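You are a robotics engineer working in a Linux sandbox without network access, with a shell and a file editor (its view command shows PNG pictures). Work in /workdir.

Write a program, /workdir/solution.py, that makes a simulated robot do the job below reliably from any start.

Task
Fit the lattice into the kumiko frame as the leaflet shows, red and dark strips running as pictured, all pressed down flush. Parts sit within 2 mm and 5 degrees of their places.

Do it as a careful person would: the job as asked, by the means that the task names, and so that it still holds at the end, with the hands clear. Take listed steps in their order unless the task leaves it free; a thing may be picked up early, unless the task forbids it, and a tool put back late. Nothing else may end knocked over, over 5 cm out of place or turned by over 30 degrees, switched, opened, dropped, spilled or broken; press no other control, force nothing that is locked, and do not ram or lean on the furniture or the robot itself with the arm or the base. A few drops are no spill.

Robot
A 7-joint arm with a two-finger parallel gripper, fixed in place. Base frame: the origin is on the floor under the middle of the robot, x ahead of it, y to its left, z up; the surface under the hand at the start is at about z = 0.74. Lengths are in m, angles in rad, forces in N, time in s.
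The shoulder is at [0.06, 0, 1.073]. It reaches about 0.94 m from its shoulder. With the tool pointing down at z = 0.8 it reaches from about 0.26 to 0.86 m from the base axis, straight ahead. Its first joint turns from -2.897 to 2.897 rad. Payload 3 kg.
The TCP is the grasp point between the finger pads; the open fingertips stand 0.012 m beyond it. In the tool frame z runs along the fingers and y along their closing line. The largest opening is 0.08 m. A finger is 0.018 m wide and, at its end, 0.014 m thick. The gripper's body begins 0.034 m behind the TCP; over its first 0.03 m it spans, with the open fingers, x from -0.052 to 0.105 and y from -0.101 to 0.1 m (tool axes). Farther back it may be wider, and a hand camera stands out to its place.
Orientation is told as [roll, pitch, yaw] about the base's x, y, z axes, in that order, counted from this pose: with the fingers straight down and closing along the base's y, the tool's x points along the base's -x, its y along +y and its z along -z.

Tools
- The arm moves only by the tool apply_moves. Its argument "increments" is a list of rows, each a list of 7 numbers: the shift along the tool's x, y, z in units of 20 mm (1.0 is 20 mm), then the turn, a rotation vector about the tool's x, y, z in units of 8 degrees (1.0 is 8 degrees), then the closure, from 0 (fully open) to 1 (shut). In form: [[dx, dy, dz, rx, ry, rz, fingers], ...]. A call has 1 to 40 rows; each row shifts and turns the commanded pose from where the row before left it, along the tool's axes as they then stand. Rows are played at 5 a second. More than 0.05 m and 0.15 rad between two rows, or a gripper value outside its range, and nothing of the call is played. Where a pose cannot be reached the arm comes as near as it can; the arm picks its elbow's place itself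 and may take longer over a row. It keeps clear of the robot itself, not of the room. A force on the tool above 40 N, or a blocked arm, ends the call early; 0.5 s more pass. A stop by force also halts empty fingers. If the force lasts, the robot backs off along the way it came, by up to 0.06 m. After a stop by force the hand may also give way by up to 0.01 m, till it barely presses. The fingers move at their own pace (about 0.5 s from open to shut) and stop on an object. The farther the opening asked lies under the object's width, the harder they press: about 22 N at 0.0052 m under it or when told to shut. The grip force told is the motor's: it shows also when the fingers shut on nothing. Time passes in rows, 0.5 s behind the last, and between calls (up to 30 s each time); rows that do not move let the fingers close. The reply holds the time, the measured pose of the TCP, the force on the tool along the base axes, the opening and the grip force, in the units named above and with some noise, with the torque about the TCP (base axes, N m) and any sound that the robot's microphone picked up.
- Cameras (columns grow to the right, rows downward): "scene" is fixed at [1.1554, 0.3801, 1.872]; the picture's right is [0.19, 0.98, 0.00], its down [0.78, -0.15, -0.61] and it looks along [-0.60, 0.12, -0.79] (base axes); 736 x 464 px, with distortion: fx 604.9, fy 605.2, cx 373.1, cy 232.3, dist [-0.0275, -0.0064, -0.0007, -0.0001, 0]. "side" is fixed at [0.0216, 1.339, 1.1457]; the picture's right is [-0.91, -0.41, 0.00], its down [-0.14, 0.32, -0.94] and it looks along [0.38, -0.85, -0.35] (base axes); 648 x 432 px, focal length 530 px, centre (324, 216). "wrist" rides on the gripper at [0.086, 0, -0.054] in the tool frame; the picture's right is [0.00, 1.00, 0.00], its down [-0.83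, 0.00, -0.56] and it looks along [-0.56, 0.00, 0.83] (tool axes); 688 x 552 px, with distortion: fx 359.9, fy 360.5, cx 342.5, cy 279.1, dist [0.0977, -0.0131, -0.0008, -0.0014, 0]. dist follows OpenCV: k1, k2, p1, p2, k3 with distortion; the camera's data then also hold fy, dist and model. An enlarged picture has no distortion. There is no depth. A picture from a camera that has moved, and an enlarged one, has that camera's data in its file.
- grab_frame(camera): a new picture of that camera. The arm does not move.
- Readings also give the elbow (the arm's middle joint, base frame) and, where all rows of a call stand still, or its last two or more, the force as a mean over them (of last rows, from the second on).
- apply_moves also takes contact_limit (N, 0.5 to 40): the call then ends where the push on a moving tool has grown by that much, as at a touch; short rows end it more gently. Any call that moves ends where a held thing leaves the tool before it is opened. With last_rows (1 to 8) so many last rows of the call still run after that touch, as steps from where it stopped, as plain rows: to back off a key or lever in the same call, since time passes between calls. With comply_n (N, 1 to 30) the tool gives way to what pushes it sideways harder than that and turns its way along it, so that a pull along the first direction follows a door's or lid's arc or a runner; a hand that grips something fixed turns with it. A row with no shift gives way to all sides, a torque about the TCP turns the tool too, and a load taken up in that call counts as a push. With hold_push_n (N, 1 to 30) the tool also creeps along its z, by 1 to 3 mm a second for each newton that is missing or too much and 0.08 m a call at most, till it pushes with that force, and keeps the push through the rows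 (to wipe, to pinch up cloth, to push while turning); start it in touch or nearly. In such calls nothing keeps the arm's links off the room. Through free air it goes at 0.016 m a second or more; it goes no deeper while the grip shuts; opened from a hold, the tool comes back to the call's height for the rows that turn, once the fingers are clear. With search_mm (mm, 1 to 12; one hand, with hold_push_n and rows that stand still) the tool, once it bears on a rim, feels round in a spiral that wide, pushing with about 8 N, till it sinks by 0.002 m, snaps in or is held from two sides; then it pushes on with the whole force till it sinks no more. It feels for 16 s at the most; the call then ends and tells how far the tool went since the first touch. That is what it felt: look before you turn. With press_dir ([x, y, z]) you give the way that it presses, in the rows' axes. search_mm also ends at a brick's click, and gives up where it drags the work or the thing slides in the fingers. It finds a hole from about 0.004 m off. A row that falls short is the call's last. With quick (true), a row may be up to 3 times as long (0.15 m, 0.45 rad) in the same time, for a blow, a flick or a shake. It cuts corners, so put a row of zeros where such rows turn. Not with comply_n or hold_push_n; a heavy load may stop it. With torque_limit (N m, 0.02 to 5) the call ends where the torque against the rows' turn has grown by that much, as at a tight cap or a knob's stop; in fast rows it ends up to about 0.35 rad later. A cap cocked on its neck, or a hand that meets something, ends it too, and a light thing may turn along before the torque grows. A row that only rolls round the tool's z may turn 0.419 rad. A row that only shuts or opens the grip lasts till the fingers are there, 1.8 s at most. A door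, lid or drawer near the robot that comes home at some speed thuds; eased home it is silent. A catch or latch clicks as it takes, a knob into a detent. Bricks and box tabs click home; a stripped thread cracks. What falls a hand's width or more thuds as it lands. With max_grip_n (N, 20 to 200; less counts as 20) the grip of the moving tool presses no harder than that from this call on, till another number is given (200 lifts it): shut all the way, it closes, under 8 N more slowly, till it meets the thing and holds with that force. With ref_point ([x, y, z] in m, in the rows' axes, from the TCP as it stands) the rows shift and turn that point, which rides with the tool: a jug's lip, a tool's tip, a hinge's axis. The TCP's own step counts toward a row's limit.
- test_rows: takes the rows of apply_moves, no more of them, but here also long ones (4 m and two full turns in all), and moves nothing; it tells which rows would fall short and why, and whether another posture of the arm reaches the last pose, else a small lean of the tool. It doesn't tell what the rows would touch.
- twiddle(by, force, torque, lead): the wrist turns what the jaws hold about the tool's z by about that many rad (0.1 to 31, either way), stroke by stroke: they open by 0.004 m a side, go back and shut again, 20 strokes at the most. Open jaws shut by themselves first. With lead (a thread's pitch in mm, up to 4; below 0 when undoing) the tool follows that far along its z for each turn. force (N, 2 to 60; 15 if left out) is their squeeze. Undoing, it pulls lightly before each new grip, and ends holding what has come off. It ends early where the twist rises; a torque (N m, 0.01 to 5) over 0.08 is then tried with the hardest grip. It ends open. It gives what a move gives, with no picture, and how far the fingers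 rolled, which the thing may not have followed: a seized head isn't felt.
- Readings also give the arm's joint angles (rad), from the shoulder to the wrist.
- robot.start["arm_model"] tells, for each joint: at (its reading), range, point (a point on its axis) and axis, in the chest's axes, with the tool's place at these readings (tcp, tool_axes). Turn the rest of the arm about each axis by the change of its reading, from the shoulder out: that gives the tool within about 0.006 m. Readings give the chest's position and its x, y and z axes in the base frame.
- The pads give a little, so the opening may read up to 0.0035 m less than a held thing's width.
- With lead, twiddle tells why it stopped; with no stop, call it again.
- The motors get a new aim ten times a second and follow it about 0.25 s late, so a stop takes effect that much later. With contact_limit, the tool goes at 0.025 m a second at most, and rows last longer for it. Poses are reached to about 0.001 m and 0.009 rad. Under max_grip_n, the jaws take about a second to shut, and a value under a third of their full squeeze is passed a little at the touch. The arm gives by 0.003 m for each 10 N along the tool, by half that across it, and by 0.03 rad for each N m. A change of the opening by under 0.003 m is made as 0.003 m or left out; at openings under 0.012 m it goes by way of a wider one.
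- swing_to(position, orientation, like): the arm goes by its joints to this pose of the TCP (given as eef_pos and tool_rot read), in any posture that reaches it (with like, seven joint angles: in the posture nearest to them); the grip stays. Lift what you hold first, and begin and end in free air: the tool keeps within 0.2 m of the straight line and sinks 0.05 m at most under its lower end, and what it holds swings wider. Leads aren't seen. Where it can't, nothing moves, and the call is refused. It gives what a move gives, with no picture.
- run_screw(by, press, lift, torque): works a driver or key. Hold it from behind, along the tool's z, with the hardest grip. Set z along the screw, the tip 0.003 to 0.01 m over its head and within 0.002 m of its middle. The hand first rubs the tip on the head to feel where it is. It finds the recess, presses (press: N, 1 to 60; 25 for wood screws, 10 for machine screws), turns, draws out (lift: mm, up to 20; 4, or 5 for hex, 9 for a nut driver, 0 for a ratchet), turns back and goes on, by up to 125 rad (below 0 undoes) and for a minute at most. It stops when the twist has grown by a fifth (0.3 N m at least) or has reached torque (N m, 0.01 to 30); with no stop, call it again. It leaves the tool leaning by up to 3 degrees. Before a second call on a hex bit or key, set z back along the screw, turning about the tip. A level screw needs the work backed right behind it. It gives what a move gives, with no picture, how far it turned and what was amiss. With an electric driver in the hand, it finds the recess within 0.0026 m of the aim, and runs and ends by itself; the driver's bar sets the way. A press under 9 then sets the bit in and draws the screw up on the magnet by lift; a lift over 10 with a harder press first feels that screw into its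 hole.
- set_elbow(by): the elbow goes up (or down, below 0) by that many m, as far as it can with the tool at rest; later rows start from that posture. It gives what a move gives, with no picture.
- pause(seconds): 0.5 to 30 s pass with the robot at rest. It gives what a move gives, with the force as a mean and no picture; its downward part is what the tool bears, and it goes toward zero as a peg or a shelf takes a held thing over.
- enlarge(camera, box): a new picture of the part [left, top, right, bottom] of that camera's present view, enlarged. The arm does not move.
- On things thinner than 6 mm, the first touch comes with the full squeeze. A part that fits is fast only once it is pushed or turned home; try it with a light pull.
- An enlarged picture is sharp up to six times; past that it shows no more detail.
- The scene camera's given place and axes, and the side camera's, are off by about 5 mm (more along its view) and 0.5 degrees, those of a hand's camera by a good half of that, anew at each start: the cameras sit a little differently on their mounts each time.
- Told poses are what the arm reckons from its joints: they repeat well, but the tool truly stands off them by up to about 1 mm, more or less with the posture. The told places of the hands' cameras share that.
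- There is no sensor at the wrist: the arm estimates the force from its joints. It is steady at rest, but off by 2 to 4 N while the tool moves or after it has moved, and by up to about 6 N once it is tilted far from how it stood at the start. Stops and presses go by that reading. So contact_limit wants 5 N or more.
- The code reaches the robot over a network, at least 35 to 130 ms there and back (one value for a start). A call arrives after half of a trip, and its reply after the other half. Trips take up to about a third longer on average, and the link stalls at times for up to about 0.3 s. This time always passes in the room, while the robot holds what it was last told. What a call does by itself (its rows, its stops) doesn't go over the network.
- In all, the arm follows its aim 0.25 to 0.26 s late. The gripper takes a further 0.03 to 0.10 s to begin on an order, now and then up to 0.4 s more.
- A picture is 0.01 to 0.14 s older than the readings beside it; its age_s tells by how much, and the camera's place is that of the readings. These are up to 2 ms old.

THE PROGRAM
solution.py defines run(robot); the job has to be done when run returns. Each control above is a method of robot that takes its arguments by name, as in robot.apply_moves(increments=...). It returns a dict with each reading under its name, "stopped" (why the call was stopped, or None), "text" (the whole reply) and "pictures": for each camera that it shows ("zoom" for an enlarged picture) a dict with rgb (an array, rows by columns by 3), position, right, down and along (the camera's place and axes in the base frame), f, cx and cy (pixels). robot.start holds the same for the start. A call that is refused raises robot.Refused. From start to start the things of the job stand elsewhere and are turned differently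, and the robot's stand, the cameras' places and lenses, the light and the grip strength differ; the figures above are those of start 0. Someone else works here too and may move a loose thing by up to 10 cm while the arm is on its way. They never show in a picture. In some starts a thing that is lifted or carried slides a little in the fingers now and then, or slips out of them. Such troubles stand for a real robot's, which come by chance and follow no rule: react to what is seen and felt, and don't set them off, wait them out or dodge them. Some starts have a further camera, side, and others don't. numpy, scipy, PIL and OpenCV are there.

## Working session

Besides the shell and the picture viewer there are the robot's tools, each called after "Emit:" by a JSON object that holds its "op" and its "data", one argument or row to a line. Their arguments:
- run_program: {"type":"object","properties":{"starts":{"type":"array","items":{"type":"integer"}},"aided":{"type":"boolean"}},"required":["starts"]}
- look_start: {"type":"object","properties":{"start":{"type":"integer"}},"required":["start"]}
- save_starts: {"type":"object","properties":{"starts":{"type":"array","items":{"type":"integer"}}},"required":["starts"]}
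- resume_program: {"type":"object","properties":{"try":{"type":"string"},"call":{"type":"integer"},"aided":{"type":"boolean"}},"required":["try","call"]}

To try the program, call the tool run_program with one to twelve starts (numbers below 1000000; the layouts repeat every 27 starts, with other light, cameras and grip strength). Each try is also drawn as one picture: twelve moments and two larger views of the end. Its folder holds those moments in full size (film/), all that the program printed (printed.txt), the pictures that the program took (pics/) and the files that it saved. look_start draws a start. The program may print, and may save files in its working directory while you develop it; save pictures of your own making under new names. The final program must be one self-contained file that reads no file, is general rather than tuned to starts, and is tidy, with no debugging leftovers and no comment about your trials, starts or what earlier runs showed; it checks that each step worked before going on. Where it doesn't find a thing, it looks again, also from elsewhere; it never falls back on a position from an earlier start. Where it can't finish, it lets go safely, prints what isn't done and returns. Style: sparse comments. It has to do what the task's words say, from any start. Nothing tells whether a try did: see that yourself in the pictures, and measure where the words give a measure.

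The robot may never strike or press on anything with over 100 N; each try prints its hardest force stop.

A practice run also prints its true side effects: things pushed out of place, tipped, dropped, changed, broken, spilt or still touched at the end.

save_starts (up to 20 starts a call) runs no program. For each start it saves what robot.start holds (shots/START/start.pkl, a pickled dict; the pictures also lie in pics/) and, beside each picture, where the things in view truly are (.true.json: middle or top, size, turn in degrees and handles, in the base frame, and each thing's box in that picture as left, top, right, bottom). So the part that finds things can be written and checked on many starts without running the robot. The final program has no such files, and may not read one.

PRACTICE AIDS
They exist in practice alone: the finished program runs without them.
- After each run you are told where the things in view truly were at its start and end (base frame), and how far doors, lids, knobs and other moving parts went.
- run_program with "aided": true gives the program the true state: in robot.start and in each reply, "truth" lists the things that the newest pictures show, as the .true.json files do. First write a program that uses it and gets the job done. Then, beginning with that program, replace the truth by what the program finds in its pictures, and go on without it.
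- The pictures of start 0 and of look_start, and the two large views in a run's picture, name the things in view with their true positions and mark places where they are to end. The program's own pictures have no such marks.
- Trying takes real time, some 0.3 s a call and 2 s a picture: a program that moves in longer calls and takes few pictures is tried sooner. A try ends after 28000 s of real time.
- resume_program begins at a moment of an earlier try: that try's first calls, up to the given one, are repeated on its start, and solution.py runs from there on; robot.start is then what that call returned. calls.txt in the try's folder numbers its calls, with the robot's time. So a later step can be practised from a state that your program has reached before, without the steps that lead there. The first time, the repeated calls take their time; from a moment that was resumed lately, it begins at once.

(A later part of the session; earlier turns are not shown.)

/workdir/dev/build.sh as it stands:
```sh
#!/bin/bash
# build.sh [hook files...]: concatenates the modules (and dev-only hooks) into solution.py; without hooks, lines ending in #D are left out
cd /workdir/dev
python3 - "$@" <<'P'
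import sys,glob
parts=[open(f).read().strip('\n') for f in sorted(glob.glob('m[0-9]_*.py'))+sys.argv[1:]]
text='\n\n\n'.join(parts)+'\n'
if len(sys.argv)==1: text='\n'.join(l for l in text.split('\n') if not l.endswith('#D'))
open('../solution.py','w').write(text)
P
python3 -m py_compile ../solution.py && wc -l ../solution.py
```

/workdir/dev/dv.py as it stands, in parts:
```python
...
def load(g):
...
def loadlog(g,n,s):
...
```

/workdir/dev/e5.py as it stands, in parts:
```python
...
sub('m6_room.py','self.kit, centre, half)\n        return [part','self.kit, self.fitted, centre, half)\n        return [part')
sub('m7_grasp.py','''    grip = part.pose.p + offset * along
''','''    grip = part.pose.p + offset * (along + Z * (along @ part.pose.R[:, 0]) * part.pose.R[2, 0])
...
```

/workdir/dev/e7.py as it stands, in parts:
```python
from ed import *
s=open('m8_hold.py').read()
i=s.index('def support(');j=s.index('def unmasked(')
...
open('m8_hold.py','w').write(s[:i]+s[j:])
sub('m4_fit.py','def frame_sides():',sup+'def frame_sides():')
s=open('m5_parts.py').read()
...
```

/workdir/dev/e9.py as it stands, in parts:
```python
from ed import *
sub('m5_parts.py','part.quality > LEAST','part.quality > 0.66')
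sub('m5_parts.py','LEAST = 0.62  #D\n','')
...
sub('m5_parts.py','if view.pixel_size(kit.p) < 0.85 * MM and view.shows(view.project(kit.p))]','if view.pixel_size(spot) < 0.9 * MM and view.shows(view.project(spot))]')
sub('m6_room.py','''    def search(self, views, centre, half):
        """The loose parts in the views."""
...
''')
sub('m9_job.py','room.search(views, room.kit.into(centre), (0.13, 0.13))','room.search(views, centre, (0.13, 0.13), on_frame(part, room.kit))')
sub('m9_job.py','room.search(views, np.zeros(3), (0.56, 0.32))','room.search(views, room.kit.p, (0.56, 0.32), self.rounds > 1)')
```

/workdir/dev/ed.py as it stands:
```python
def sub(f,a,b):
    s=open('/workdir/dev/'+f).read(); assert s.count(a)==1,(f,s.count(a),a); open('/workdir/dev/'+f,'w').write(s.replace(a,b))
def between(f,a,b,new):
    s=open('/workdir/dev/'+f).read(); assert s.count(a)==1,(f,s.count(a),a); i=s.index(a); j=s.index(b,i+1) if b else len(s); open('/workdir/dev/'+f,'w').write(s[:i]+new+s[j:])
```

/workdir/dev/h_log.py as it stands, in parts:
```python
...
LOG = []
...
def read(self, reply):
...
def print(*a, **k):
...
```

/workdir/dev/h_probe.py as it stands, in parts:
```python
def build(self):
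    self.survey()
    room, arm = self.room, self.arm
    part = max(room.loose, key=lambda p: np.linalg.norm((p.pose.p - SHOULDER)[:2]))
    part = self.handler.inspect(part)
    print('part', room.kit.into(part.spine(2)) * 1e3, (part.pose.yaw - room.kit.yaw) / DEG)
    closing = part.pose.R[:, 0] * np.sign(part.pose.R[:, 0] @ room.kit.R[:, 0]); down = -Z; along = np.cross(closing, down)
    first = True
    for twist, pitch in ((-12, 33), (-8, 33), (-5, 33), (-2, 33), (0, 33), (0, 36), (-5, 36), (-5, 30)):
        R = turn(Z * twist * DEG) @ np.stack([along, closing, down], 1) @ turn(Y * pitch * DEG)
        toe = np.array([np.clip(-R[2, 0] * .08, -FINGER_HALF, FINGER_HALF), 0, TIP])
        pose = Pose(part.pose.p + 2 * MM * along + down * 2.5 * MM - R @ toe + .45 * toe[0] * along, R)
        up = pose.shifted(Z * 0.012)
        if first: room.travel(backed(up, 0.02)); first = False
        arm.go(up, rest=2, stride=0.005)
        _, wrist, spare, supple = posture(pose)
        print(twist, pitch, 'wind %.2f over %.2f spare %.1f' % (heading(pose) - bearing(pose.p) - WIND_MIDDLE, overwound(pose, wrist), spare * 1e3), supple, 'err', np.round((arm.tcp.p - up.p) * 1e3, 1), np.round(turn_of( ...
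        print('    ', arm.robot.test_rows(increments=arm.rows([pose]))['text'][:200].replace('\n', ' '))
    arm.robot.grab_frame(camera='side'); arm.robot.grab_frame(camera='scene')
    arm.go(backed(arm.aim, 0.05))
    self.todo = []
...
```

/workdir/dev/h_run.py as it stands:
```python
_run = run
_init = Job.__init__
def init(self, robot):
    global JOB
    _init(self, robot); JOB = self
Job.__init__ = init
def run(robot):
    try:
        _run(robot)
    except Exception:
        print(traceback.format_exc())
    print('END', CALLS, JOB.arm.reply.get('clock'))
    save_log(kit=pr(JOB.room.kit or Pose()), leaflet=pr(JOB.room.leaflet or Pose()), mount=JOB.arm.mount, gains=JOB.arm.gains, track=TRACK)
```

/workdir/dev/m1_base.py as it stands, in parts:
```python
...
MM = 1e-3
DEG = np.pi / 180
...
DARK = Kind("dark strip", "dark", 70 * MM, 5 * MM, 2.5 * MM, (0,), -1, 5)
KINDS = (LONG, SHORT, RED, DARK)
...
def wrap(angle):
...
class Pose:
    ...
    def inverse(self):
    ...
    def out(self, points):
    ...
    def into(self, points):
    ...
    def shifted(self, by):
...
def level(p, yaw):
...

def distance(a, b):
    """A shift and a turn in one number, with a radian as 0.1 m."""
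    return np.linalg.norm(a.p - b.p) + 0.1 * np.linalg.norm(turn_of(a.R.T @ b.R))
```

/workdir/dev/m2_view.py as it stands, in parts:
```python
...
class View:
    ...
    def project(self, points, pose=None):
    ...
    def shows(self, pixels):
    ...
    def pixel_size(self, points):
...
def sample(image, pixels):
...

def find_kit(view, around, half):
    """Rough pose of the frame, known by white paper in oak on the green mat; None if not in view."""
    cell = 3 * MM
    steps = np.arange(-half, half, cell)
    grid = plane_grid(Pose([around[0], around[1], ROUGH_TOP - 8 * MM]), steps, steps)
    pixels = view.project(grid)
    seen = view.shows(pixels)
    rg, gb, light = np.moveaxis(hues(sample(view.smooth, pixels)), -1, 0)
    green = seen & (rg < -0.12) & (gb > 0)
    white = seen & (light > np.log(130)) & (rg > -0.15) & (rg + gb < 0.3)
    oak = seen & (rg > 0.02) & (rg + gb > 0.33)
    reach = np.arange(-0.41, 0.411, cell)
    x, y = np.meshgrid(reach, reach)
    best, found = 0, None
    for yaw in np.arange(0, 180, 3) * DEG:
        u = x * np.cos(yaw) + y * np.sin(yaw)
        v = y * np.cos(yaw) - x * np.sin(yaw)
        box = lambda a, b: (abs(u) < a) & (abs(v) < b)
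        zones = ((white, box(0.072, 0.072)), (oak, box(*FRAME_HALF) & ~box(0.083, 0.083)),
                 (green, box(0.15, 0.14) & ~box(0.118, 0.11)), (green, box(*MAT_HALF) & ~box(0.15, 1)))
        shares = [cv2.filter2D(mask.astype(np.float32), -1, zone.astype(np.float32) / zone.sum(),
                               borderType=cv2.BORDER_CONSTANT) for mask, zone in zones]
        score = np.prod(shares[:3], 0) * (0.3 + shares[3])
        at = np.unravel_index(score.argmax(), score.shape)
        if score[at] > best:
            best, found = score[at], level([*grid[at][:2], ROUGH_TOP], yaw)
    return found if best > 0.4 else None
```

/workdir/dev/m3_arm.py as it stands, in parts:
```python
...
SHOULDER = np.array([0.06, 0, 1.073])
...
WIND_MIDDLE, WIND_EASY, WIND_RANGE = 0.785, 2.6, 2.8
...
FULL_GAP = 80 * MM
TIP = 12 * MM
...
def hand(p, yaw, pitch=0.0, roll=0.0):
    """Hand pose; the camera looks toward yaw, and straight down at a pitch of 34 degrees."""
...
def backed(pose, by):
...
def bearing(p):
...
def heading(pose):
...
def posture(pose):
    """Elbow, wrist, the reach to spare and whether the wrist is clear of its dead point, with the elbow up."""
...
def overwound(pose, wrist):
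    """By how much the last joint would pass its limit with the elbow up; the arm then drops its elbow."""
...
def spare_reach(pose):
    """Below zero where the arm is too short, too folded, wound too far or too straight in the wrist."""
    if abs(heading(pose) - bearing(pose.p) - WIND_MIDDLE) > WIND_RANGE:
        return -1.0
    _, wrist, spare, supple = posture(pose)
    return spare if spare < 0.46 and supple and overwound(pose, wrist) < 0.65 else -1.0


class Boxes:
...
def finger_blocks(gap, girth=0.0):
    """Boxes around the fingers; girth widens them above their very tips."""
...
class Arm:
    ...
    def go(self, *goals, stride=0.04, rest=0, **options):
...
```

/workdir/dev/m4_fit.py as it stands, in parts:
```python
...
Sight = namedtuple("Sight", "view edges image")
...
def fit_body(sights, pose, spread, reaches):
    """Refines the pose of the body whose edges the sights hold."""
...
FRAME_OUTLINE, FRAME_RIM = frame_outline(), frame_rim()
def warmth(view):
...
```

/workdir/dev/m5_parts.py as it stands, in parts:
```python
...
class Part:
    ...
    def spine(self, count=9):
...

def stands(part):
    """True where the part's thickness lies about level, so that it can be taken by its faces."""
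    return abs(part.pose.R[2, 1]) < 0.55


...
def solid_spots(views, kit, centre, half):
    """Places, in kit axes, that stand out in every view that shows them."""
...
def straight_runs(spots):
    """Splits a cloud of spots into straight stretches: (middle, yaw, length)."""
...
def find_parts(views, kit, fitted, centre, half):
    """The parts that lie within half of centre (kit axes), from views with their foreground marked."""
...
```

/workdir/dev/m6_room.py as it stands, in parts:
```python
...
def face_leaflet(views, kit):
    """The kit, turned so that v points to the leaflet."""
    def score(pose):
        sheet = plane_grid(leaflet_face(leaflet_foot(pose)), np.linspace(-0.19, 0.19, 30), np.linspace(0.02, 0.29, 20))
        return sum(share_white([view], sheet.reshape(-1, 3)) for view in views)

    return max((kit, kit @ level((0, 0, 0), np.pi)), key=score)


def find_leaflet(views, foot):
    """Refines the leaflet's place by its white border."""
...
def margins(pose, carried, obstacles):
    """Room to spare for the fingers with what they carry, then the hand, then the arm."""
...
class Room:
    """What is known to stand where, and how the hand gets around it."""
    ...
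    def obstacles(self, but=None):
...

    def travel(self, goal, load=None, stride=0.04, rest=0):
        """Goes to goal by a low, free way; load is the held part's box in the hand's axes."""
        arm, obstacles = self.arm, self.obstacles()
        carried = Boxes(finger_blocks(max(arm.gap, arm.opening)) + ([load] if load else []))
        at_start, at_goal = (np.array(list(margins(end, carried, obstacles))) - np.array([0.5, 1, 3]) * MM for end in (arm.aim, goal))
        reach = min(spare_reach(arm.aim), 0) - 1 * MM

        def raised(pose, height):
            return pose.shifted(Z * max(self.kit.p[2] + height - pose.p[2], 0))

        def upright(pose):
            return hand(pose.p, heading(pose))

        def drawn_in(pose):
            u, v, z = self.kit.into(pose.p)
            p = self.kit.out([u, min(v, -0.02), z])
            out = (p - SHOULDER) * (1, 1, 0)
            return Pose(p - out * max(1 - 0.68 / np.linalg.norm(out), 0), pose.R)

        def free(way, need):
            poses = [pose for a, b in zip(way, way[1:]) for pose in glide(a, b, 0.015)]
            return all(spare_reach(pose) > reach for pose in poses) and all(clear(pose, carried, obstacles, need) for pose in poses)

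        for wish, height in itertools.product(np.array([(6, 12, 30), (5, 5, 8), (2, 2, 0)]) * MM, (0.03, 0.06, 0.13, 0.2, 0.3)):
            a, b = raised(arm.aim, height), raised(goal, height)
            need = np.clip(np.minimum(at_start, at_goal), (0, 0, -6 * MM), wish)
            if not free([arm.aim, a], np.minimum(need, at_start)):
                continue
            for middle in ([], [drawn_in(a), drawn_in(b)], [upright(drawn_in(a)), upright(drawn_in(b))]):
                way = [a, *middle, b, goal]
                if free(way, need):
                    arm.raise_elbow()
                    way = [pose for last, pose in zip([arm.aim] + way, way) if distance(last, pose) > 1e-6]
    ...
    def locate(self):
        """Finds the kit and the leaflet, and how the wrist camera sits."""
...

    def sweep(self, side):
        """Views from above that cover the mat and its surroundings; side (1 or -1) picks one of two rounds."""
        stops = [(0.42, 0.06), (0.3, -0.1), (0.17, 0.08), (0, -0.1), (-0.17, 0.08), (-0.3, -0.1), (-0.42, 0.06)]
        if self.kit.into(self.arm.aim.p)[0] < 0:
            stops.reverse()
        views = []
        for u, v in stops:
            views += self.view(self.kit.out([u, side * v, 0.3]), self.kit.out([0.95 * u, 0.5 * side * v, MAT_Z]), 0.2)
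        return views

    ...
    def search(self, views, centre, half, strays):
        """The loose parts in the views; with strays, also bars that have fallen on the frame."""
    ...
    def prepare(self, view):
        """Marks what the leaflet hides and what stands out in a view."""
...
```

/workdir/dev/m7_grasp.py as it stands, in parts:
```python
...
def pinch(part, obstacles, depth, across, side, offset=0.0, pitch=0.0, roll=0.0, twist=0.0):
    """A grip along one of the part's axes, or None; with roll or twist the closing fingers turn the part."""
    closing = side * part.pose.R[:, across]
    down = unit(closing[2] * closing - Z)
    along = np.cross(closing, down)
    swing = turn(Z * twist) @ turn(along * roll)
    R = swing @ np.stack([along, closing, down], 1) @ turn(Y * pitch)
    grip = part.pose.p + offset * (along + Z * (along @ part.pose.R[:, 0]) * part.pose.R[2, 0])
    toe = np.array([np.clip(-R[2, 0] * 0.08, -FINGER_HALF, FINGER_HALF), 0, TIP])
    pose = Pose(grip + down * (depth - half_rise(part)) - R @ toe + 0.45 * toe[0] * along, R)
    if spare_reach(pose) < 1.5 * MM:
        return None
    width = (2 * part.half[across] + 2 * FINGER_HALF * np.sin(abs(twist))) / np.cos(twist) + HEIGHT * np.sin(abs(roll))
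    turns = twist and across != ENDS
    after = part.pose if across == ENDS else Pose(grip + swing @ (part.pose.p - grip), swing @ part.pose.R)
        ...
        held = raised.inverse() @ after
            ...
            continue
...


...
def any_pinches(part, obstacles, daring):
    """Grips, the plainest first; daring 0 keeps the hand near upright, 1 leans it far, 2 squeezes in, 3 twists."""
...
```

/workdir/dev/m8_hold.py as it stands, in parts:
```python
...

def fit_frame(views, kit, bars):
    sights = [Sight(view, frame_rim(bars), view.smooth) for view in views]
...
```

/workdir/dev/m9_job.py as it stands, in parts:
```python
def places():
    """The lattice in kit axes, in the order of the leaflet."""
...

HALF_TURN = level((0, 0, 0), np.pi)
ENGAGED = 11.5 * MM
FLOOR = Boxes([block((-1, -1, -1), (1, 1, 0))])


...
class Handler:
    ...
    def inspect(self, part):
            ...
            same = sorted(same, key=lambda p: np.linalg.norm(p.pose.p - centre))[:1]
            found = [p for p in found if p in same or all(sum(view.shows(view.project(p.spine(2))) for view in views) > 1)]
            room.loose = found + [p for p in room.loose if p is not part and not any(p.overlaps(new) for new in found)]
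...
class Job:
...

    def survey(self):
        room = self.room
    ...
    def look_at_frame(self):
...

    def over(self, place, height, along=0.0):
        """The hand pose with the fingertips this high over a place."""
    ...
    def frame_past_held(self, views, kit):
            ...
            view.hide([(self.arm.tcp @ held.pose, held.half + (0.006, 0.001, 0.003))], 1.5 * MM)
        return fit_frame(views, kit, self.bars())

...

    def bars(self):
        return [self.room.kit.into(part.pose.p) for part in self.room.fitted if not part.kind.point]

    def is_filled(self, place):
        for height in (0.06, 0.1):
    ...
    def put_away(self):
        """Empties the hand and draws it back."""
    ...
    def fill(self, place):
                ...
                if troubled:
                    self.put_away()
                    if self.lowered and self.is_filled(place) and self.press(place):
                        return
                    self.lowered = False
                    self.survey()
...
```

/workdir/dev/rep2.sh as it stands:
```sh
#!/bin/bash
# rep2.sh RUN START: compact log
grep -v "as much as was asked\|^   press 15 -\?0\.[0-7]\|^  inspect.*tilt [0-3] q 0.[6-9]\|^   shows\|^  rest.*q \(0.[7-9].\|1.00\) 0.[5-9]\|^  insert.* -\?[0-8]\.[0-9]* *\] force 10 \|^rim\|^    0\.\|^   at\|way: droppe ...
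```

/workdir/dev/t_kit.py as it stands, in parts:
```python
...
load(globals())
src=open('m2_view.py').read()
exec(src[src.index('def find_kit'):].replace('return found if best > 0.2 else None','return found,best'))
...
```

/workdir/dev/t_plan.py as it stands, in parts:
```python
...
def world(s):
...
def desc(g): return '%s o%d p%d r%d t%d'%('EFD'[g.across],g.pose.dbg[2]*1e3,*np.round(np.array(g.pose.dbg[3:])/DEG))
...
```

View /tmp/a.png

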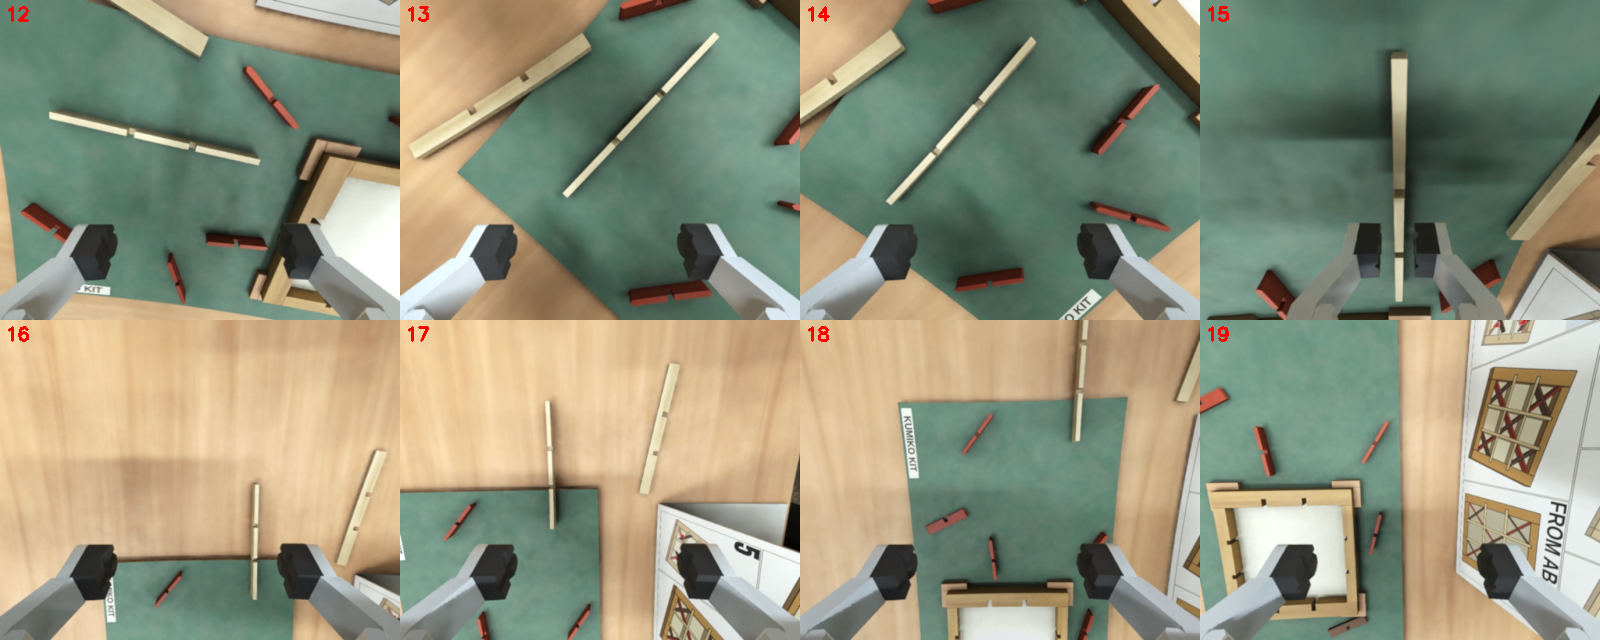

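```bash
cd /workdir/dev; cat > t_far5.py <<'P'
from t_plan import *
L=pickle.load(open('/workdir/runs/035_start10/log.pkl','rb'))
room=world(10);room.kit=Pose(*L['kit']);room.leaflet=Pose(*L['leaflet'])
p=max((p for p in room.loose if p.kind is DARK),key=lambda p:np.linalg.norm((p.pose.p-SHOULDER)[:2]))
room.loose=[p];ob=room.obstacles(but=p);p.pose.p[2]=room.kit.p[2]-.0245
aim=Pose(*L['views'][117]['tcp'])
print('aim wind',heading(aim)-bearing(aim.p)-WIND_MIDDLE,room.kit.into(aim.p))
for g in any_pinches(p,ob,3):
    goal=backed(g.pose,.025);fing=Boxes(finger_blocks(.08))
    print(desc(g))
    for h in (-.027,0,.03,.06,.13):
        q=goal.shifted(Z*max(room.kit.p[2]+h-goal.p[2],0));_,w,sp,su=posture(q)
        print('  ',h,'wind %.3f over %.2f spare %.1f'%(heading(q)-bearing(q.p)-WIND_MIDDLE,overwound(q,w),sp*1e3),su,np.round(np.array(list(margins(q,fing,room.obstacles())))*1e3,1))
P
python3 t_far5.py
```

```text
aim wind 2.4837361247900502 [0.232 0.126 0.012]
E o3 p35 r0 t-7
   -0.027 wind 2.787 over 0.74 spare 21.3 True [11.5 20.9 75. ]
   0 wind 2.787 over 0.74 spare 21.3 True [11.5 20.9 75. ]
   0.03 wind 2.787 over 0.73 spare 26.0 True [25.  27.7 96.5]
   0.06 wind 2.787 over 0.70 spare 31.8 True [ 40.   42.  124.9]
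   0.13 wind 2.787 over 0.63 spare 41.0 True [ 75.   77.  158.1]
E o3 p35 r0 t-10
   -0.027 wind 2.743 over 0.68 spare 22.8 True [11.5 20.9 75. ]
   0 wind 2.743 over 0.68 spare 22.8 True [11.5 20.9 75. ]
   0.03 wind 2.743 over 0.66 spare 27.7 True [22.9 32.2 96.5]
   0.06 wind 2.743 over 0.64 spare 33.6 True [ 37.9  40.8 123.6]
   0.13 wind 2.743 over 0.57 spare 43.0 True [ 72.9  75.8 157. ]
```

```bash
cd /workdir/dev; python3 - <<'P'
from ed import *
sub('m3_arm.py','overwound(pose, wrist) < 0.65','overwound(pose, wrist) < 0.77')
sub('m7_grasp.py','    if spare_reach(pose) < 1.5 * MM:\n        return None\n    width','    if spare_reach(pose) < 1.5 * MM or spare_reach(backed(pose, 0.025)) < 0:\n        return None\n    width')
P
cat > t_sv.py <<'P'
from dv import *
load(globals())
r,s,a0,a1=map(int,sys.argv[1].split(':'));L,V,a=loadlog(globals(),r,s)
room=Room(a);room.kit=Pose(*L['kit']);room.leaflet=Pose(*L['leaflet'])
room.fitted=[Part(p.kind,room.kit@p.pose) for p in places()[:int(sys.argv[2])]]
views=[room.prepare(v) for v in V[a0:a1]]
c=np.array([float(x) for x in sys.argv[3].split(',')])
P=room.kit.out(c+np.outer(np.linspace(-.03,.03,5),(1,.12,0)))
for i,v in enumerate(views):
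    px=v.project(P)
    if v.shows(px).any(): print(a0+i,np.round(room.kit.into(v.pose.p)*1e3),v.shows(px)*1,np.round(sample(v.strips,px),2),np.round(v.pixel_size(P[2])*1e3,2))
sp=solid_spots(views,room.kit,c,(.08,.08));print(len(sp),list(straight_runs(sp)))
print([(p.kind.name,np.round(room.kit.into(p.pose.p)*1e3),round(p.quality,2)) for p in find_parts(views,room.kit,room.fitted,c,(.08,.08))])
P
python3 t_sv.py 35:10:134:144 13 .299,.184,-.024; python3 t_sv.py 35:10:144:154 13 .299,.184,-.024;  python3 t_sv.py 35:10:157:167 13 .299,.184,-.024
```

```text
0 []
[]
149 [300. 104. 301.] [1 1 1 1 1] [1. 1. 1. 1. 1.] 0.87
150 [420. -55. 301.] [1 1 1 1 1] [1. 1. 1. 1. 1.] 0.92
352 [(array([0.299, 0.181]), np.float64(0.20708510262253563), np.float64(0.06829081712819585))]
[('dark strip', array([299., 185., -25.]), np.float64(0.84))]
0 []
[]
```

```bash
cd /workdir/dev; python3 - <<'P'
from ed import *
sub('m2_view.py','def find_kit(view, around, half):','def find_kit(view, around, half, least=0.4):')
sub('m2_view.py','return found if best > 0.4 else None','return found if best > least else None')
sub('m1_base.py','''def distance(a, b):''','''HALF_TURN = level((0, 0, 0), np.pi)


def distance(a, b):''')
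sub('m9_job.py','HALF_TURN = level((0, 0, 0), np.pi)\n','')
sub('m6_room.py','kit @ level((0, 0, 0), np.pi)','kit @ HALF_TURN')
# fit_frame moves next to calibrate
s=open('m8_hold.py').read();i=s.index('def fit_frame');ff=s[i:];open('m8_hold.py','w').write(s[:i].rstrip()+'\n')
open('m4_fit.py','a').write('\n\n'+ff.rstrip()+'''


def refit_frame(views, kit, bars):
    """Like fit_frame, from a rough pose."""
    sights = [Sight(view, FRAME_OUTLINE, warmth(view)) for view in views]
    kit, _ = fit_body(sights, kit, [0.02, 0.02, 1e-6, 1e-6, 1e-6, 0.05], np.array([20, 14, 8, 4, 2]) * MM)
    return fit_frame(views, kit, bars)
''')
sub('m6_room.py','''    def travel(self, goal,''','''    def bars(self):
        return [self.kit.into(part.pose.p) for part in self.fitted if not part.kind.point]

    def travel(self, goal,''')
sub('m6_room.py','''        reach = min(spare_reach(arm.aim), 0) - 1 * MM
''','''        reach = min(spare_reach(arm.aim), 0) - 1 * MM
        lowest = 0.03 + (0.35 * load[1][0] if load else 0)  # a part may swing down in the fingers
''')
sub('m6_room.py','''        for wish, height in itertools.product(np.array([(6, 12, 30), (5, 5, 8), (2, 2, 0)]) * MM, (0.03, 0.06, 0.13, 0.2, 0.3)):
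''','''        wishes = np.array([(6, 12, 30), (5, 5, 8), (2, 2, 0)]) * MM
        for wish, height in itertools.product(wishes, (lowest, lowest + 0.03, 0.13, 0.2, 0.3)):
''')
sub('m6_room.py','''    def sweep(self, side):''','''    def look_at_frame(self, kit):
        eyes = kit.out([(-0.05, -0.04, 0.2), (0, 0.03, 0.2), (0.05, -0.04, 0.2)])
        return [view for eye in eyes for view in self.view(eye, kit.p, 0.2)]

    def follow_frame(self):
        """Looks at the frame, and notes its new place if it has been moved."""
        old, views = self.kit, self.look_at_frame(self.kit)
        kit, quality = fit_frame(views, old, self.bars()) if views else (old, 0)
        for view in self.view(old.out([0, -0.03, 0.33]), old.p, 0.2) if quality < 0.75 else []:
            rough = find_kit(view, old.p, 0.35, 0.15)
            if rough is not None:
                rough = min((level((*rough.p[:2], old.p[2]), rough.yaw + t) for t in (0, np.pi)), key=lambda k: distance(k, old))
                views = self.look_at_frame(rough) or views
                kit, quality = max((kit, quality), refit_frame(views, rough, self.bars()), key=lambda option: option[1])
        print('  frame', np.round(old.into(kit.p) * 1e3, 1), round((kit.yaw - old.yaw) / DEG, 1), 'q %.2f' % quality, len(LOG))  #D
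        if quality > 0.6 and distance(kit, old) > 2.5 * MM:
            self.kit = level((*kit.p[:2], old.p[2]), kit.yaw)
            for part in self.fitted + self.loose:
                part.pose = self.kit @ old.inverse() @ part.pose
        return views

    def sweep(self, side):''')
between('m9_job.py','    def survey(self):','    def over(self','''    def survey(self, views):
        room = self.room
        self.arm.opening = FULL_GAP
        views = views + room.sweep((-1) ** self.rounds)
        room.leaflet = find_leaflet(views, room.leaflet)
        found = room.search(views, room.kit.p, (0.56, 0.32), self.rounds > 0)
        room.loose = found + [p for p in room.loose if not in_view(p, views) and not any(map(p.overlaps, found))]
        self.rounds += 1
        print('survey', [sum(p.kind is k for p in room.loose) for k in KINDS], 'leaflet', np.round(room.kit.into(room.leaflet.p) * 1e3), len(LOG))  #D

''')
sub('m9_job.py','''            found = [p for p in found if p in same or all(sum(view.shows(view.project(p.spine(2))) for view in views) > 1)]''','''            found = [p for p in found if p in same or in_view(p, views)]''')
sub('m5_parts.py','''def stands(part):''','''def in_view(part, views):
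    """True where each end of the part is in at least two of the views."""
    return np.all(sum(view.shows(view.project(part.spine(2))) for view in views) > 1)


def stands(part):''')
sub('m9_job.py','''    def bars(self):
        return [self.room.kit.into(part.pose.p) for part in self.room.fitted if not part.kind.point]

''','')
s=open('m9_job.py').read().replace('self.bars()','self.room.bars()');open('m9_job.py','w').write(s)
sub('m9_job.py','''                    self.put_away()
                    if self.lowered''','''                    self.put_away()
                    self.arm.opening = FULL_GAP
                    views = self.room.follow_frame()
                    if self.lowered''')
sub('m9_job.py','''                    self.survey()
                self.handler''','''                    self.survey(views)
                self.handler''')
sub('m9_job.py','''        self.survey()
        while''','''        self.survey(self.room.locate())
        while''')
P
sed -i 's/^    self.survey()/    self.survey(self.room.locate())/; s/^\( *\)self.survey()/\1self.survey(self.room.follow_frame())/' h_hard.py h_probe.py h_flip.py h_bars.py h_drop.py; grep -n "survey" h_*.py; cat h_drop.py h_bars.py; ./build.sh h_log.py h_run.py
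```

```text
h_flip.py:2:    self.survey(self.room.locate())
h_flip.py:21:            self.survey(self.room.follow_frame())
h_hard.py:2:    self.survey(self.room.locate())
h_hard.py:18:                self.survey(self.room.follow_frame())
h_probe.py:2:    self.survey(self.room.locate())
RNG = np.random.default_rng()
DROPS = [0]; P_DROP = 0.36
_play = Arm.play
def play(self, poses, **options):
    names = [f.name for f in traceback.extract_stack()[-4:-1]]
    held = 'JOB' in globals() and JOB.handler.held
    if held and names[:2] == ['rest_on_rim', 'travel'] and len(poses) > 3 and DROPS[0] < 6 and RNG.random() < P_DROP:
        near = [i for i, p in enumerate(poses) if np.linalg.norm((p.p - JOB.room.kit.p)[:2]) < 0.17]
        k = int(RNG.choice(near))
        DROPS[0] += 1
        if k and not _play(self, poses[:k]): return False
        rows = self.rows([poses[min(k + i, len(poses) - 1)] for i in (0, 0, 1, 1, 1, 1)])
        for i in (0, 1, 2): rows[i][6] = 1 - 0.013 / FULL_GAP
        self.read(self.robot.apply_moves(increments=rows))
        self.aim = self.tcp
        self.grip(0)
        print('DROP', held.kind.name, np.round(JOB.room.kit.into(self.tcp.p) * 1e3), len(JOB.room.fitted))
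        self.stopped = 'dropped'
        return False
    return _play(self, poses, **options)
Arm.play = play
P_DROP = 0.55
_init2 = Job.__init__
def init2(self, robot):
    _init2(self, robot); self.todo = self.todo[:4]
Job.__init__ = init2
2080 ../solution.py
```

```bash
cd /workdir/dev; python3 - <<'P'
from ed import *
between('m6_room.py','        for view in self.view(old.out([0, -0.03, 0.33])',"        print('  frame'",'''        if quality < 0.75:
            for view in self.view(old.out([0, -0.03, 0.33]), old.p, 0.2):
                rough = find_kit(view, old.p, 0.35, 0.15) or old
                rough = level((*rough.p[:2], old.p[2]), old.yaw + wrap(2 * (rough.yaw - old.yaw)) / 2)
                views = self.look_at_frame(rough) or views
                kit, quality = max((kit, quality), refit_frame(views, rough, self.bars()), key=lambda option: option[1])
''')
P
cat > h_push.py <<'P'
_fill = Job.fill
def fill(self, place):
    n = len(self.room.fitted)
    if n in (1, 5, 12):
        arm, kit = self.arm, self.room.kit
        s = 1 if n == 5 else -1
        pose = hand(kit.out([0.056, -0.056, TIP - 0.009] if n < 12 else [0, -0.056, TIP - 0.009]), kit.yaw)
        pose = min((pose, pose @ HALF_TURN), key=winding)
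        arm.opening = 0
        self.room.travel(pose.shifted(Z * 0.03), rest=2)
        arm.go(pose, stride=0.004)
        far = {1: 0.08, 5: 0.05, 12: 0.028}[n]
        arm.go(pose.shifted(kit.R @ (s * far, 0, 0)), stride=0.004)
        arm.go(arm.aim.shifted(kit.R @ (-s * 0.008, 0, 0)))
        arm.go(arm.aim.shifted(Z * 0.04))
        print('PUSHED', n)
    _fill(self, place)
Job.fill = fill
P
./build.sh h_log.py h_push.py h_run.py
```

```text
2100 ../solution.py
```

Emit:
{"op": "run_program", "data": {
  "starts": [26,10,7],
  "aided": true
}}

```text
start 26: the program ran to its end; ended at 2190 s after 1537 calls; force stops 1, the hardest at 40 N; side effects: none; picture: runs/036_start26/film.png
truly, at the start (base frame, m): long lattice bar middle [0.571, 0.136, 0.749], turned -61.0 degrees; short lattice bar middle [0.161, 0.604, 0.756], turned -107.0 degrees; long lattice bar middle [0.598, 0.258, 0.756], turned 134.0 degrees; short lattice bar middle [0.181, 0.765, 0.756], turned -123.0 degrees; red padauk strip middle [0.402, 0.385, 0.756], turned -60.0 degrees; dark walnut strip middle [0.413, 0.733, 0.756], turned -23.0 degrees; red padauk strip middle [0.499, 0.281, 0.756], turned 101.0 degrees; dark walnut strip middle [0.36, 0.803, 0.756], turned -10.0 degrees; red padauk strip middle [0.601, 0.402, 0.756], turned -39.0 degrees; dark walnut strip middle [0.316, 0.542, 0.756], turned 72.0 degrees; red padauk strip middle [0.752, 0.276, 0.756], turned 96.0 degrees; dark walnut strip middle [0.298, 0.781, 0.756], turned -7.0 degrees; red padauk strip middle [0.69, 0.412, 0.756], turned 70.0 degrees; dark walnut strip middle [0.221, 0.698, 0.756], turned -36.0 degrees; kumiko leaflet middle [0.261, 0.295, 0.873], turned 135.0 degrees
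truly, at the end (base frame, m): long lattice bar middle [0.441, 0.49, 0.759], turned -45.0 degrees; short lattice bar middle [0.441, 0.529, 0.759], turned 45.0 degrees; long lattice bar middle [0.48, 0.53, 0.759], turned 135.0 degrees; short lattice bar middle [0.48, 0.49, 0.759], turned -135.0 degrees; red padauk strip middle [0.539, 0.51, 0.759], turned 0.0 degrees; dark walnut strip middle [0.539, 0.51, 0.759], turned -89.0 degrees; red padauk strip middle [0.46, 0.589, 0.759], turned 90.0 degrees; dark walnut strip middle [0.304, 0.832, 0.751], turned -7.0 degrees; red padauk strip middle [0.461, 0.431, 0.759], turned -89.0 degrees; dark walnut strip middle [0.382, 0.509, 0.759], turned 91.0 degrees; red padauk strip middle [0.46, 0.51, 0.759], turned -180.0 degrees; dark walnut strip middle [0.462, 0.431, 0.759], turned 0.0 degrees; red padauk strip middle [0.382, 0.509, 0.759], turned -180.0 degrees; dark walnut strip middle [0.461, 0.51, 0.759], turned -89.0 degrees; oak kumiko frame middle [0.461, 0.51, 0.758], turned 135.0 degrees; kumiko kit board middle [0.453, 0.502, 0.748], turned 135.0 degrees

start 10: the program ran to its end; ended at 1573 s after 1082 calls; force stops 0; side effects: none; picture: runs/036_start10/film.png
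truly, at the start (base frame, m): long lattice bar middle [0.787, 0.19, 0.756], turned -89.0 degrees; short lattice bar middle [0.787, -0.32, 0.756], turned -91.0 degrees; long lattice bar middle [0.745, 0.19, 0.756], turned -92.0 degrees; short lattice bar middle [0.745, -0.32, 0.756], turned -89.0 degrees; red padauk strip middle [0.823, 0.106, 0.756], turned 98.0 degrees; dark walnut strip middle [0.666, -0.228, 0.756], turned -86.0 degrees; red padauk strip middle [0.69, 0.235, 0.756], turned -96.0 degrees; dark walnut strip middle [0.849, -0.364, 0.742], turned -83.0 degrees; red padauk strip middle [0.503, -0.09, 0.747], turned 96.0 degrees; dark walnut strip middle [0.533, -0.392, 0.756], turned 179.0 degrees; red padauk strip middle [0.542, 0.207, 0.756], turned 103.0 degrees; dark walnut strip middle [0.677, -0.354, 0.756], turned 27.0 degrees; red padauk strip middle [0.699, 0.314, 0.756], turned 157.0 degrees; dark walnut strip middle [0.549, -0.304, 0.756], turned 26.0 degrees; oak kumiko frame middle [0.665, -0.065, 0.758], turned -90.0 degrees; kumiko kit board middle [0.675, -0.065, 0.748], turned -90.0 degrees
truly, at the end (base frame, m): long lattice bar middle [0.638, -0.085, 0.759], turned -90.0 degrees; short lattice bar middle [0.666, -0.112, 0.759], turned -180.0 degrees; long lattice bar middle [0.694, -0.084, 0.759], turned -90.0 degrees; short lattice bar middle [0.666, -0.056, 0.759], turned -180.0 degrees; red padauk strip middle [0.61, -0.141, 0.759], turned 45.0 degrees; dark walnut strip middle [0.61, -0.029, 0.759], turned -134.0 degrees; red padauk strip middle [0.722, -0.028, 0.759], turned -135.0 degrees; dark walnut strip middle [0.611, -0.141, 0.759], turned -45.0 degrees; red padauk strip middle [0.61, -0.029, 0.759], turned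 -45.0 degrees; dark walnut strip middle [0.722, -0.028, 0.759], turned 136.0 degrees; red padauk strip middle [0.723, -0.14, 0.759], turned -45.0 degrees; dark walnut strip middle [0.666, -0.085, 0.759], turned 45.0 degrees; red padauk strip middle [0.666, -0.084, 0.759], turned -45.0 degrees; dark walnut strip middle [0.722, -0.14, 0.759], turned 45.0 degrees; oak kumiko frame middle [0.666, -0.084, 0.758], turned -90.0 degrees; kumiko kit board middle [0.675, -0.085, 0.748], turned -90.0 degrees

start 7: the program ran to its end; ended at 1522 s after 1083 calls; force stops 0; side effects: none; picture: runs/036_start7/film.png
truly, at the start (base frame, m): long lattice bar middle [0.665, 0.076, 0.756], turned 117.0 degrees; short lattice bar middle [0.278, 0.518, 0.756], turned 134.0 degrees; long lattice bar middle [0.668, 0.187, 0.756], turned 134.0 degrees; short lattice bar middle [0.308, 0.548, 0.756], turned 136.0 degrees; red padauk strip middle [0.416, 0.322, 0.756], turned -50.0 degrees; dark walnut strip middle [0.38, 0.742, 0.756], turned -94.0 degrees; red padauk strip middle [0.529, 0.256, 0.756], turned -57.0 degrees; dark walnut strip middle [0.448, 0.578, 0.756], turned 89.0 degrees; red padauk strip middle [0.81, 0.14, 0.756], turned 53.0 degrees; dark walnut strip middle [0.501, 0.703, 0.748], turned 77.0 degrees; red padauk strip middle [0.805, 0.245, 0.756], turned -115.0 degrees; dark walnut strip middle [0.416, 0.631, 0.756], turned -114.0 degrees; red padauk strip middle [0.709, 0.298, 0.756], turned -136.0 degrees; dark walnut strip middle [0.375, 0.523, 0.756], turned 141.0 degrees; kumiko leaflet middle [0.319, 0.24, 0.873], turned 134.0 degrees
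truly, at the end (base frame, m): long lattice bar middle [0.512, 0.42, 0.759], turned 135.0 degrees; short lattice bar middle [0.512, 0.459, 0.759], turned 46.0 degrees; long lattice bar middle [0.552, 0.46, 0.759], turned 135.0 degrees; short lattice bar middle [0.552, 0.42, 0.759], turned 45.0 degrees; red padauk strip middle [0.611, 0.441, 0.759], turned -179.0 degrees; dark walnut strip middle [0.611, 0.441, 0.759], turned -89.0 degrees; red padauk strip middle [0.533, 0.36, 0.759], turned -90.0 degrees; dark walnut strip middle [0.532, 0.44, 0.759], turned 91.0 degrees; red padauk strip middle [0.453, 0.439, 0.759], turned -180.0 degrees; dark walnut strip middle [0.531, 0.519, 0.759], turned -180.0 degrees; red padauk strip middle [0.531, 0.519, 0.759], turned -89.0 degrees; dark walnut strip middle [0.453, 0.439, 0.759], turned -90.0 degrees; red padauk strip middle [0.532, 0.44, 0.759], turned -180.0 degrees; dark walnut strip middle [0.533, 0.361, 0.759], turned 1.0 degrees; oak kumiko frame middle [0.532, 0.44, 0.758], turned 135.0 degrees; kumiko kit board middle [0.524, 0.432, 0.748], turned 135.0 degrees
```

```bash
cd /workdir/dev; for s in 26 10 7; do ./rep2.sh 036 $s | cut -c1-1800; done
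```

```text
survey [2, 2, 5, 5] 12;PUSHED 1; inspect long bar [-322 186 -18] tilt 100 q 0.83 22; stage long bar [ 2 1 0 -0.262 0 0 ] True; inspect long bar [-300 90 -15] tilt 90 q 0.82 26; stand_up 4 at -0.0 gap 11.2 27;PUSHED 5; rest 62 q 0.64 0.92 [-0.6 0.4 -0.9] [ 0.4 0 -0 ] 0.0044; insert red strip [ 0.25 -0.35 -15.23] force 10 [350] 63; pull_out [ 0.3 -0.1 -0.3] 0.6410256410256411; rest 65 q 0.64 0.92 [-0 -0.1 0.3] [ 0.4 -0.2 -0 ] 0.0044; insert red strip [ -0.03 -0.17 -14.94] force 10 [369] 66; pull_out [ 0.4 -0.1 0.1] 0.6153846153846154; rest 68 q 0.63 0.91 [-0 -0.1 -0.3] [ 0.2 -0.3 -0 ] 0.0044; insert red strip [ 0.16 -0.58 -15.15] force 10 [381] 69; pull_out [ 0 -0.2 0.1] 0.6387096774193548;TA: the red strip does not go in.; frame [24.8 -1.4 -0.1] 0.4 q 1.00 78;survey [0, 0, 4, 6] 87; stage red strip [1 1 0 0 0.157 0 ] True; stage red strip [1 1 0.021 0 0 0 ] True; stage dark strip [1 1 0 0 0.314 0 ] True;PUSHED 12; stage dark strip [1 1 0 0 0.314 0 ] True; rest 156 q 0.62 0.59 [ 0.7 0.4 -0.6] [-0.4 0.1 0 ] 0.0044; insert dark strip [ -0.79 -0.82 -14.9 ] force 10 [753] 157; pull_out [ 0.4 -0.3 -0 ] 0.5833333333333334; rest 159 q 0.61 0.66 [-0.5 -0.4 -0 ] [1.3 0.2 0 ] 0.0044; insert dark strip [ -0.08 -0.47 -14.89] force 10 [768] 160; pull_out [0 0.1 0.3] 0.592814371257485; rest 162 q 0.64 0.60 [-0.1 0.1 -0.1] [ 0.5 -0.2 0 ] 0.0044; insert dark strip [ -0.33 -0.53 -14.66] force 10 [784] 163; pull_out [-0 0 -0.1] 0.6073619631901841;TA: the dark strip does not go in.; frame [-5.2 -0.2 0.1] -0.1 q 1.00 172;survey [0, 0, 0, 3] 181; STOP  12: force ['insert', 'press', 'go', 'play']; shove dark strip [74 51 0] True; on top [-0.4 -0.1 0.3]; dragged [-0.6 -0.7 -0.3] [1.4, 0.0, -0.8]; inspect dark strip [ 339 -119 -16] tilt 90 q 0.89 195; inspect dark strip [ 338 -119 -16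] tilt 90 q
survey [2, 2, 5, 5] 12;PUSHED 1; stage short bar [ 1 1 0 0 -0.157 0 ] True;PUSHED 5; rest 58 q 0.57 0.74 [ 0.2 0.5 -0.2] [-0.3 -0 0 ] 0.0045; insert red strip [ -0.1 -0.11 -15.09] force 10 [292] 59; pull_out [-0.4 0 0 ] 0.5684931506849316; rest 61 q 0.53 0.83 [ 0.5 0.1 -0.1] [-0.4 -0 0 ] 0.0045; insert red strip [ 0.1 0.54 -14.86] force 10 [307] 62; pull_out [ 0 0.2 -0.2] 0.5241379310344828; rest 64 q 0.52 0.80 [-0.3 0.1 0.2] [ 0 -0.2 0 ] 0.0045; insert red strip [ 0.16 0.44 -14.77] force 10 [325] 65; pull_out [-0.4 0 0.1] 0.5684931506849316;TA: the red strip does not go in.; frame [26.1 0.4 -0 ] 0.6 q 0.98 74;survey [0, 1, 4, 6] 83; insert red strip [-0.12 0.55 -0.5 ] force 20 [381] 88; stage red strip [1 1 0 0 0 0] True; stage red strip [ 0 -1 0 0 0 0] True;PUSHED 12; insert dark strip [ -0.24 0 -14.45] force 10 [632] 145; pull_out [-1.1 0.2 0.3] 0.8764705882352941; rest 147 q 0.68 0.69 [ 0.2 0 -0.2] [ 0.2 -0.4 0 ] 0.0045; insert dark strip [ -0.6 0.05 -14.73] force 10 [649] 148; pull_out [-1.3 -0.2 0 ] 0.8713450292397661; rest 150 q 0.69 0.72 [-0.1 -0 -0.1] [-0.1 -0.2 0 ] 0.0045; insert dark strip [ -0.13 0.04 -14.85] force 10 [664] 151; pull_out [-1.5 -0.1 -0.2] 0.8372093023255814;TA: the dark strip does not go in.; frame [-6.7 0.4 0 ] -0.2 q 0.97 160;survey [0, 1, 0, 3] 169; inspect dark strip [282 181 -25] tilt 90 q 0.70 179; inspect dark strip [282 181 -25] tilt 90 q 0.78 182; inspect dark strip [281 181 -25] tilt 90 q 0.73 185; inspect dark strip [282 180 -25] tilt 90 q 0.69 188; stage dark strip [ 0 1 0.003 0.611 0 -0.131] False; inspect dark strip [271 90 -16] tilt 90 q 0.94 192; stand_up 6 at 0.9 gap 11.2 193;The lattice is fitted and pressed flush.;END [882] 1573.3;
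survey [3, 2, 5, 5] 12;PUSHED 1; stage short bar [ 1 1 -0.036 0 0 0 ] True;PUSHED 5; STOP  5: the held thing left the tool; the commande ['rest_on_rim', 'travel', 'go', 'play'];TA: stopped on the way:  5: the held thing left the tool; the commanded pose is now the measured one.; frame [27.3 -1.6 -0.1] 0.6 q 1.00 65;survey [1, 1, 4, 5] 72; stage red strip [ 1 1 -0.011 0 0.157 0 ] True; stage red strip [ 0 1 0 -0.14 0 0 ] True; inspect red strip [-273 -50 -16] tilt 90 q 0.82 104; stand_up 4 at -0.0 gap 11.2 105; press 15 7.0 None; press 25 5.1 None; press 32 0.0 None;PUSHED 12; stage dark strip [ 1 -1 0.011 -0.14 0 0 ] True; rest 141 q 0.64 0.51 [ 6.4 0 -1.6] [-1.2 0.3 0 ] 0.0047; insert dark strip [ -0.2 -0.95 -16.83] force 10 [658] 142; pull_out [ 0.3 0 -0.2] 0.6338028169014085;TA: the part did not touch the frame.; frame [-7.5 -0.1 0.3] -0.1 q 0.98 151;survey [1, 1, 0, 2] 160; inspect dark strip [ 221 -168 -19] tilt 92 q 0.85 170; stage dark strip [2 1 0 0.384 0 0 ] True; inspect dark strip [211 -90 -16] tilt 90 q 0.99 174; stand_up 7 at 1.0 gap 11.2 175;The lattice is fitted and pressed flush.;END [901] 1522.2;
```

```bash
cd /workdir/dev; ./rep2.sh 036 26 | cut -c1650-4200; cat ../runs/035_start{10,11,23,24,25}/out.txt ../runs/025*/out.txt | grep "^  rest" | awk '{print $4}' | sort -n | head -12 | tr '\n' ' '; grep -n -B8 -A6 "STOP" ../runs/036_start26/out.txt | cut -c1-120
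```

```text
.1 0.3]; dragged [-0.6 -0.7 -0.3] [1.4, 0.0, -0.8]; inspect dark strip [ 339 -119 -16] tilt 90 q 0.89 195; inspect dark strip [ 338 -119 -16] tilt 90 q 0.90 198;TA: no way to grip a dark strip.; frame [0.3 0.1 0.2] 0.1 q 0.94 201;survey [0, 0, 0, 2] 208; inspect dark strip [ 339 -119 -16] tilt 90 q 0.87 211;TA: no way to grip a dark strip.; frame [0.5 0.2 0.1] 0.0 q 0.92 214;survey [0, 0, 0, 3] 221; inspect: no dark strip [205 241 -13] q 0.60 223; inspect: no dark strip [-211 277 -25] q 0.58 225; inspect dark strip [ 339 -119 -16] tilt 90 q 0.85 228;TA: no way to grip a dark strip.; frame [ 0.4 0.1 -0 ] 0.1 q 0.89 231;survey [0, 0, 0, 1] 238; inspect dark strip [ 339 -119 -16] tilt 90 q 0.90 241;TA: no way to grip a dark strip.; frame [0.3 0.2 0.2] 0.1 q 0.92 244;survey [0, 0, 0, 3] 251; inspect: no dark strip [207 248 -15] q 0.67 253; inspect: no dark strip [-213 282 -25] q 0.49 255; inspect dark strip [ 339 -119 -16] tilt 90 q 0.86 258;TA: no way to grip a dark strip.; frame [0.4 0.2 0 ] 0.0 q 0.96 261;survey [0, 0, 0, 1] 268; inspect dark strip [ 339 -119 -16] tilt 90 q 0.94 271;TA: no way to grip a dark strip.; frame [0.3 0.2 0.1] 0.1 q 0.93 274;survey [0, 0, 0, 2] 281; inspect: no dark strip [-213 278 -23] q 0.60 283; inspect dark strip [ 339 -119 -16] tilt 90 q 0.87 286;TA: no way to grip a dark strip.; frame [0.3 0.3 0 ] 0.1 q 0.96 289;survey [0, 0, 0, 1] 296; inspect dark strip [ 339 -119 -16] tilt 90 q 0.94 299;TA: no way to grip a dark strip.; frame [0.4 0.1 0.1] 0.1 q 0.93 302;survey [1, 0, 0, 2] 309; inspect: no dark strip [-213 276 -24] q 0.57 311; inspect dark strip [ 339 -119 -16] tilt 90 q 0.88 314;TA: no way to grip a dark strip.; frame [0.2 0.1 0.1] 0.1 q 0.92 317;survey [1, 0, 0, 1] 324; inspect dark strip [ 339 -119 -16] tilt 90 q 0.94 327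;TA: no way to grip a dark strip.; frame [0.4 0.3 0.2] 0.0 q 0.94 330;survey [0, 0, 0, 3] 337; inspect: no dark strip [201 249 -14] q 0.76 339; inspect: no dark strip [-212 288 -25] q 0.54 341; inspect dark strip [ 339 -119 -16] tilt 90 q 0.94 344;TA: no way to grip a dark strip.; frame [0.5 0.1 0.2] 0.0 q 0.93 347;survey [0, 0, 0, 1] 354; inspect dark strip [ 339 -119 -16] tilt 90 q 0.91 357;TA: no way to grip a dark strip.; frame [0.1 0.1 0.1] 0.1 q 0.92 360;survey [0, 0, 0, 3] 367; inspect: no dark strip [-217 296 -20] q 0.50 368; inspect: no dark strip [201 242 -13] q 0.75 370; inspect dark strip [ 339 -119 -16] tilt 90 q 0.90 373;TA: no way to grip a dark strip.; frame [0.3 0.3 0.3] 0.1 q 0.96 376;survey [0, 0, 0, 1] 383; inspect dark strip [ 339 
0.86 0.91 0.91 0.92 0.92 0.92 0.92 0.92 0.92 0.92 0.92 0.93 115-   at [787] 165
116-  frame [-5.2 -0.2  0.1] -0.1 q 1.00 172
117-   shows dark strip [[15 44]] dark [-0.7 -0.2 -0. ]
118-   shows dark strip [[15 44]] dark [-0.2 -0.3  0. ]
119-survey [0, 0, 0, 3] leaflet [ -7. 198. -27.] 181
120-  inspect dark strip [-175.  -60.  -10.] tilt 0 q 0.93 184
121-  rest 185 q 0.99 0.79 [ 0.4  0.4 -0.1] [-1.7 -0.1  0.1] 0.0042
122-  insert dark strip [ 0.   -0.44 -8.  ] force 10 [841] 186
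123:   STOP stopped in row 12: the force on the tool passed its limit at ['insert', 'press', 'go', 'play']
124-   press 15 0.1 None
125-   shows dark strip [[40 44]] dark [-0.6  0.5 -0.1]
126-  inspect dark strip [ 298. -137.  -11.] tilt 0 q 0.90 191
127-  shove dark strip [74. 51.  0.] True
128-   on top [-0.4 -0.1  0.3]
129-   dragged [-0.6 -0.7 -0.3] [1.4, 0.0, -0.8]
```

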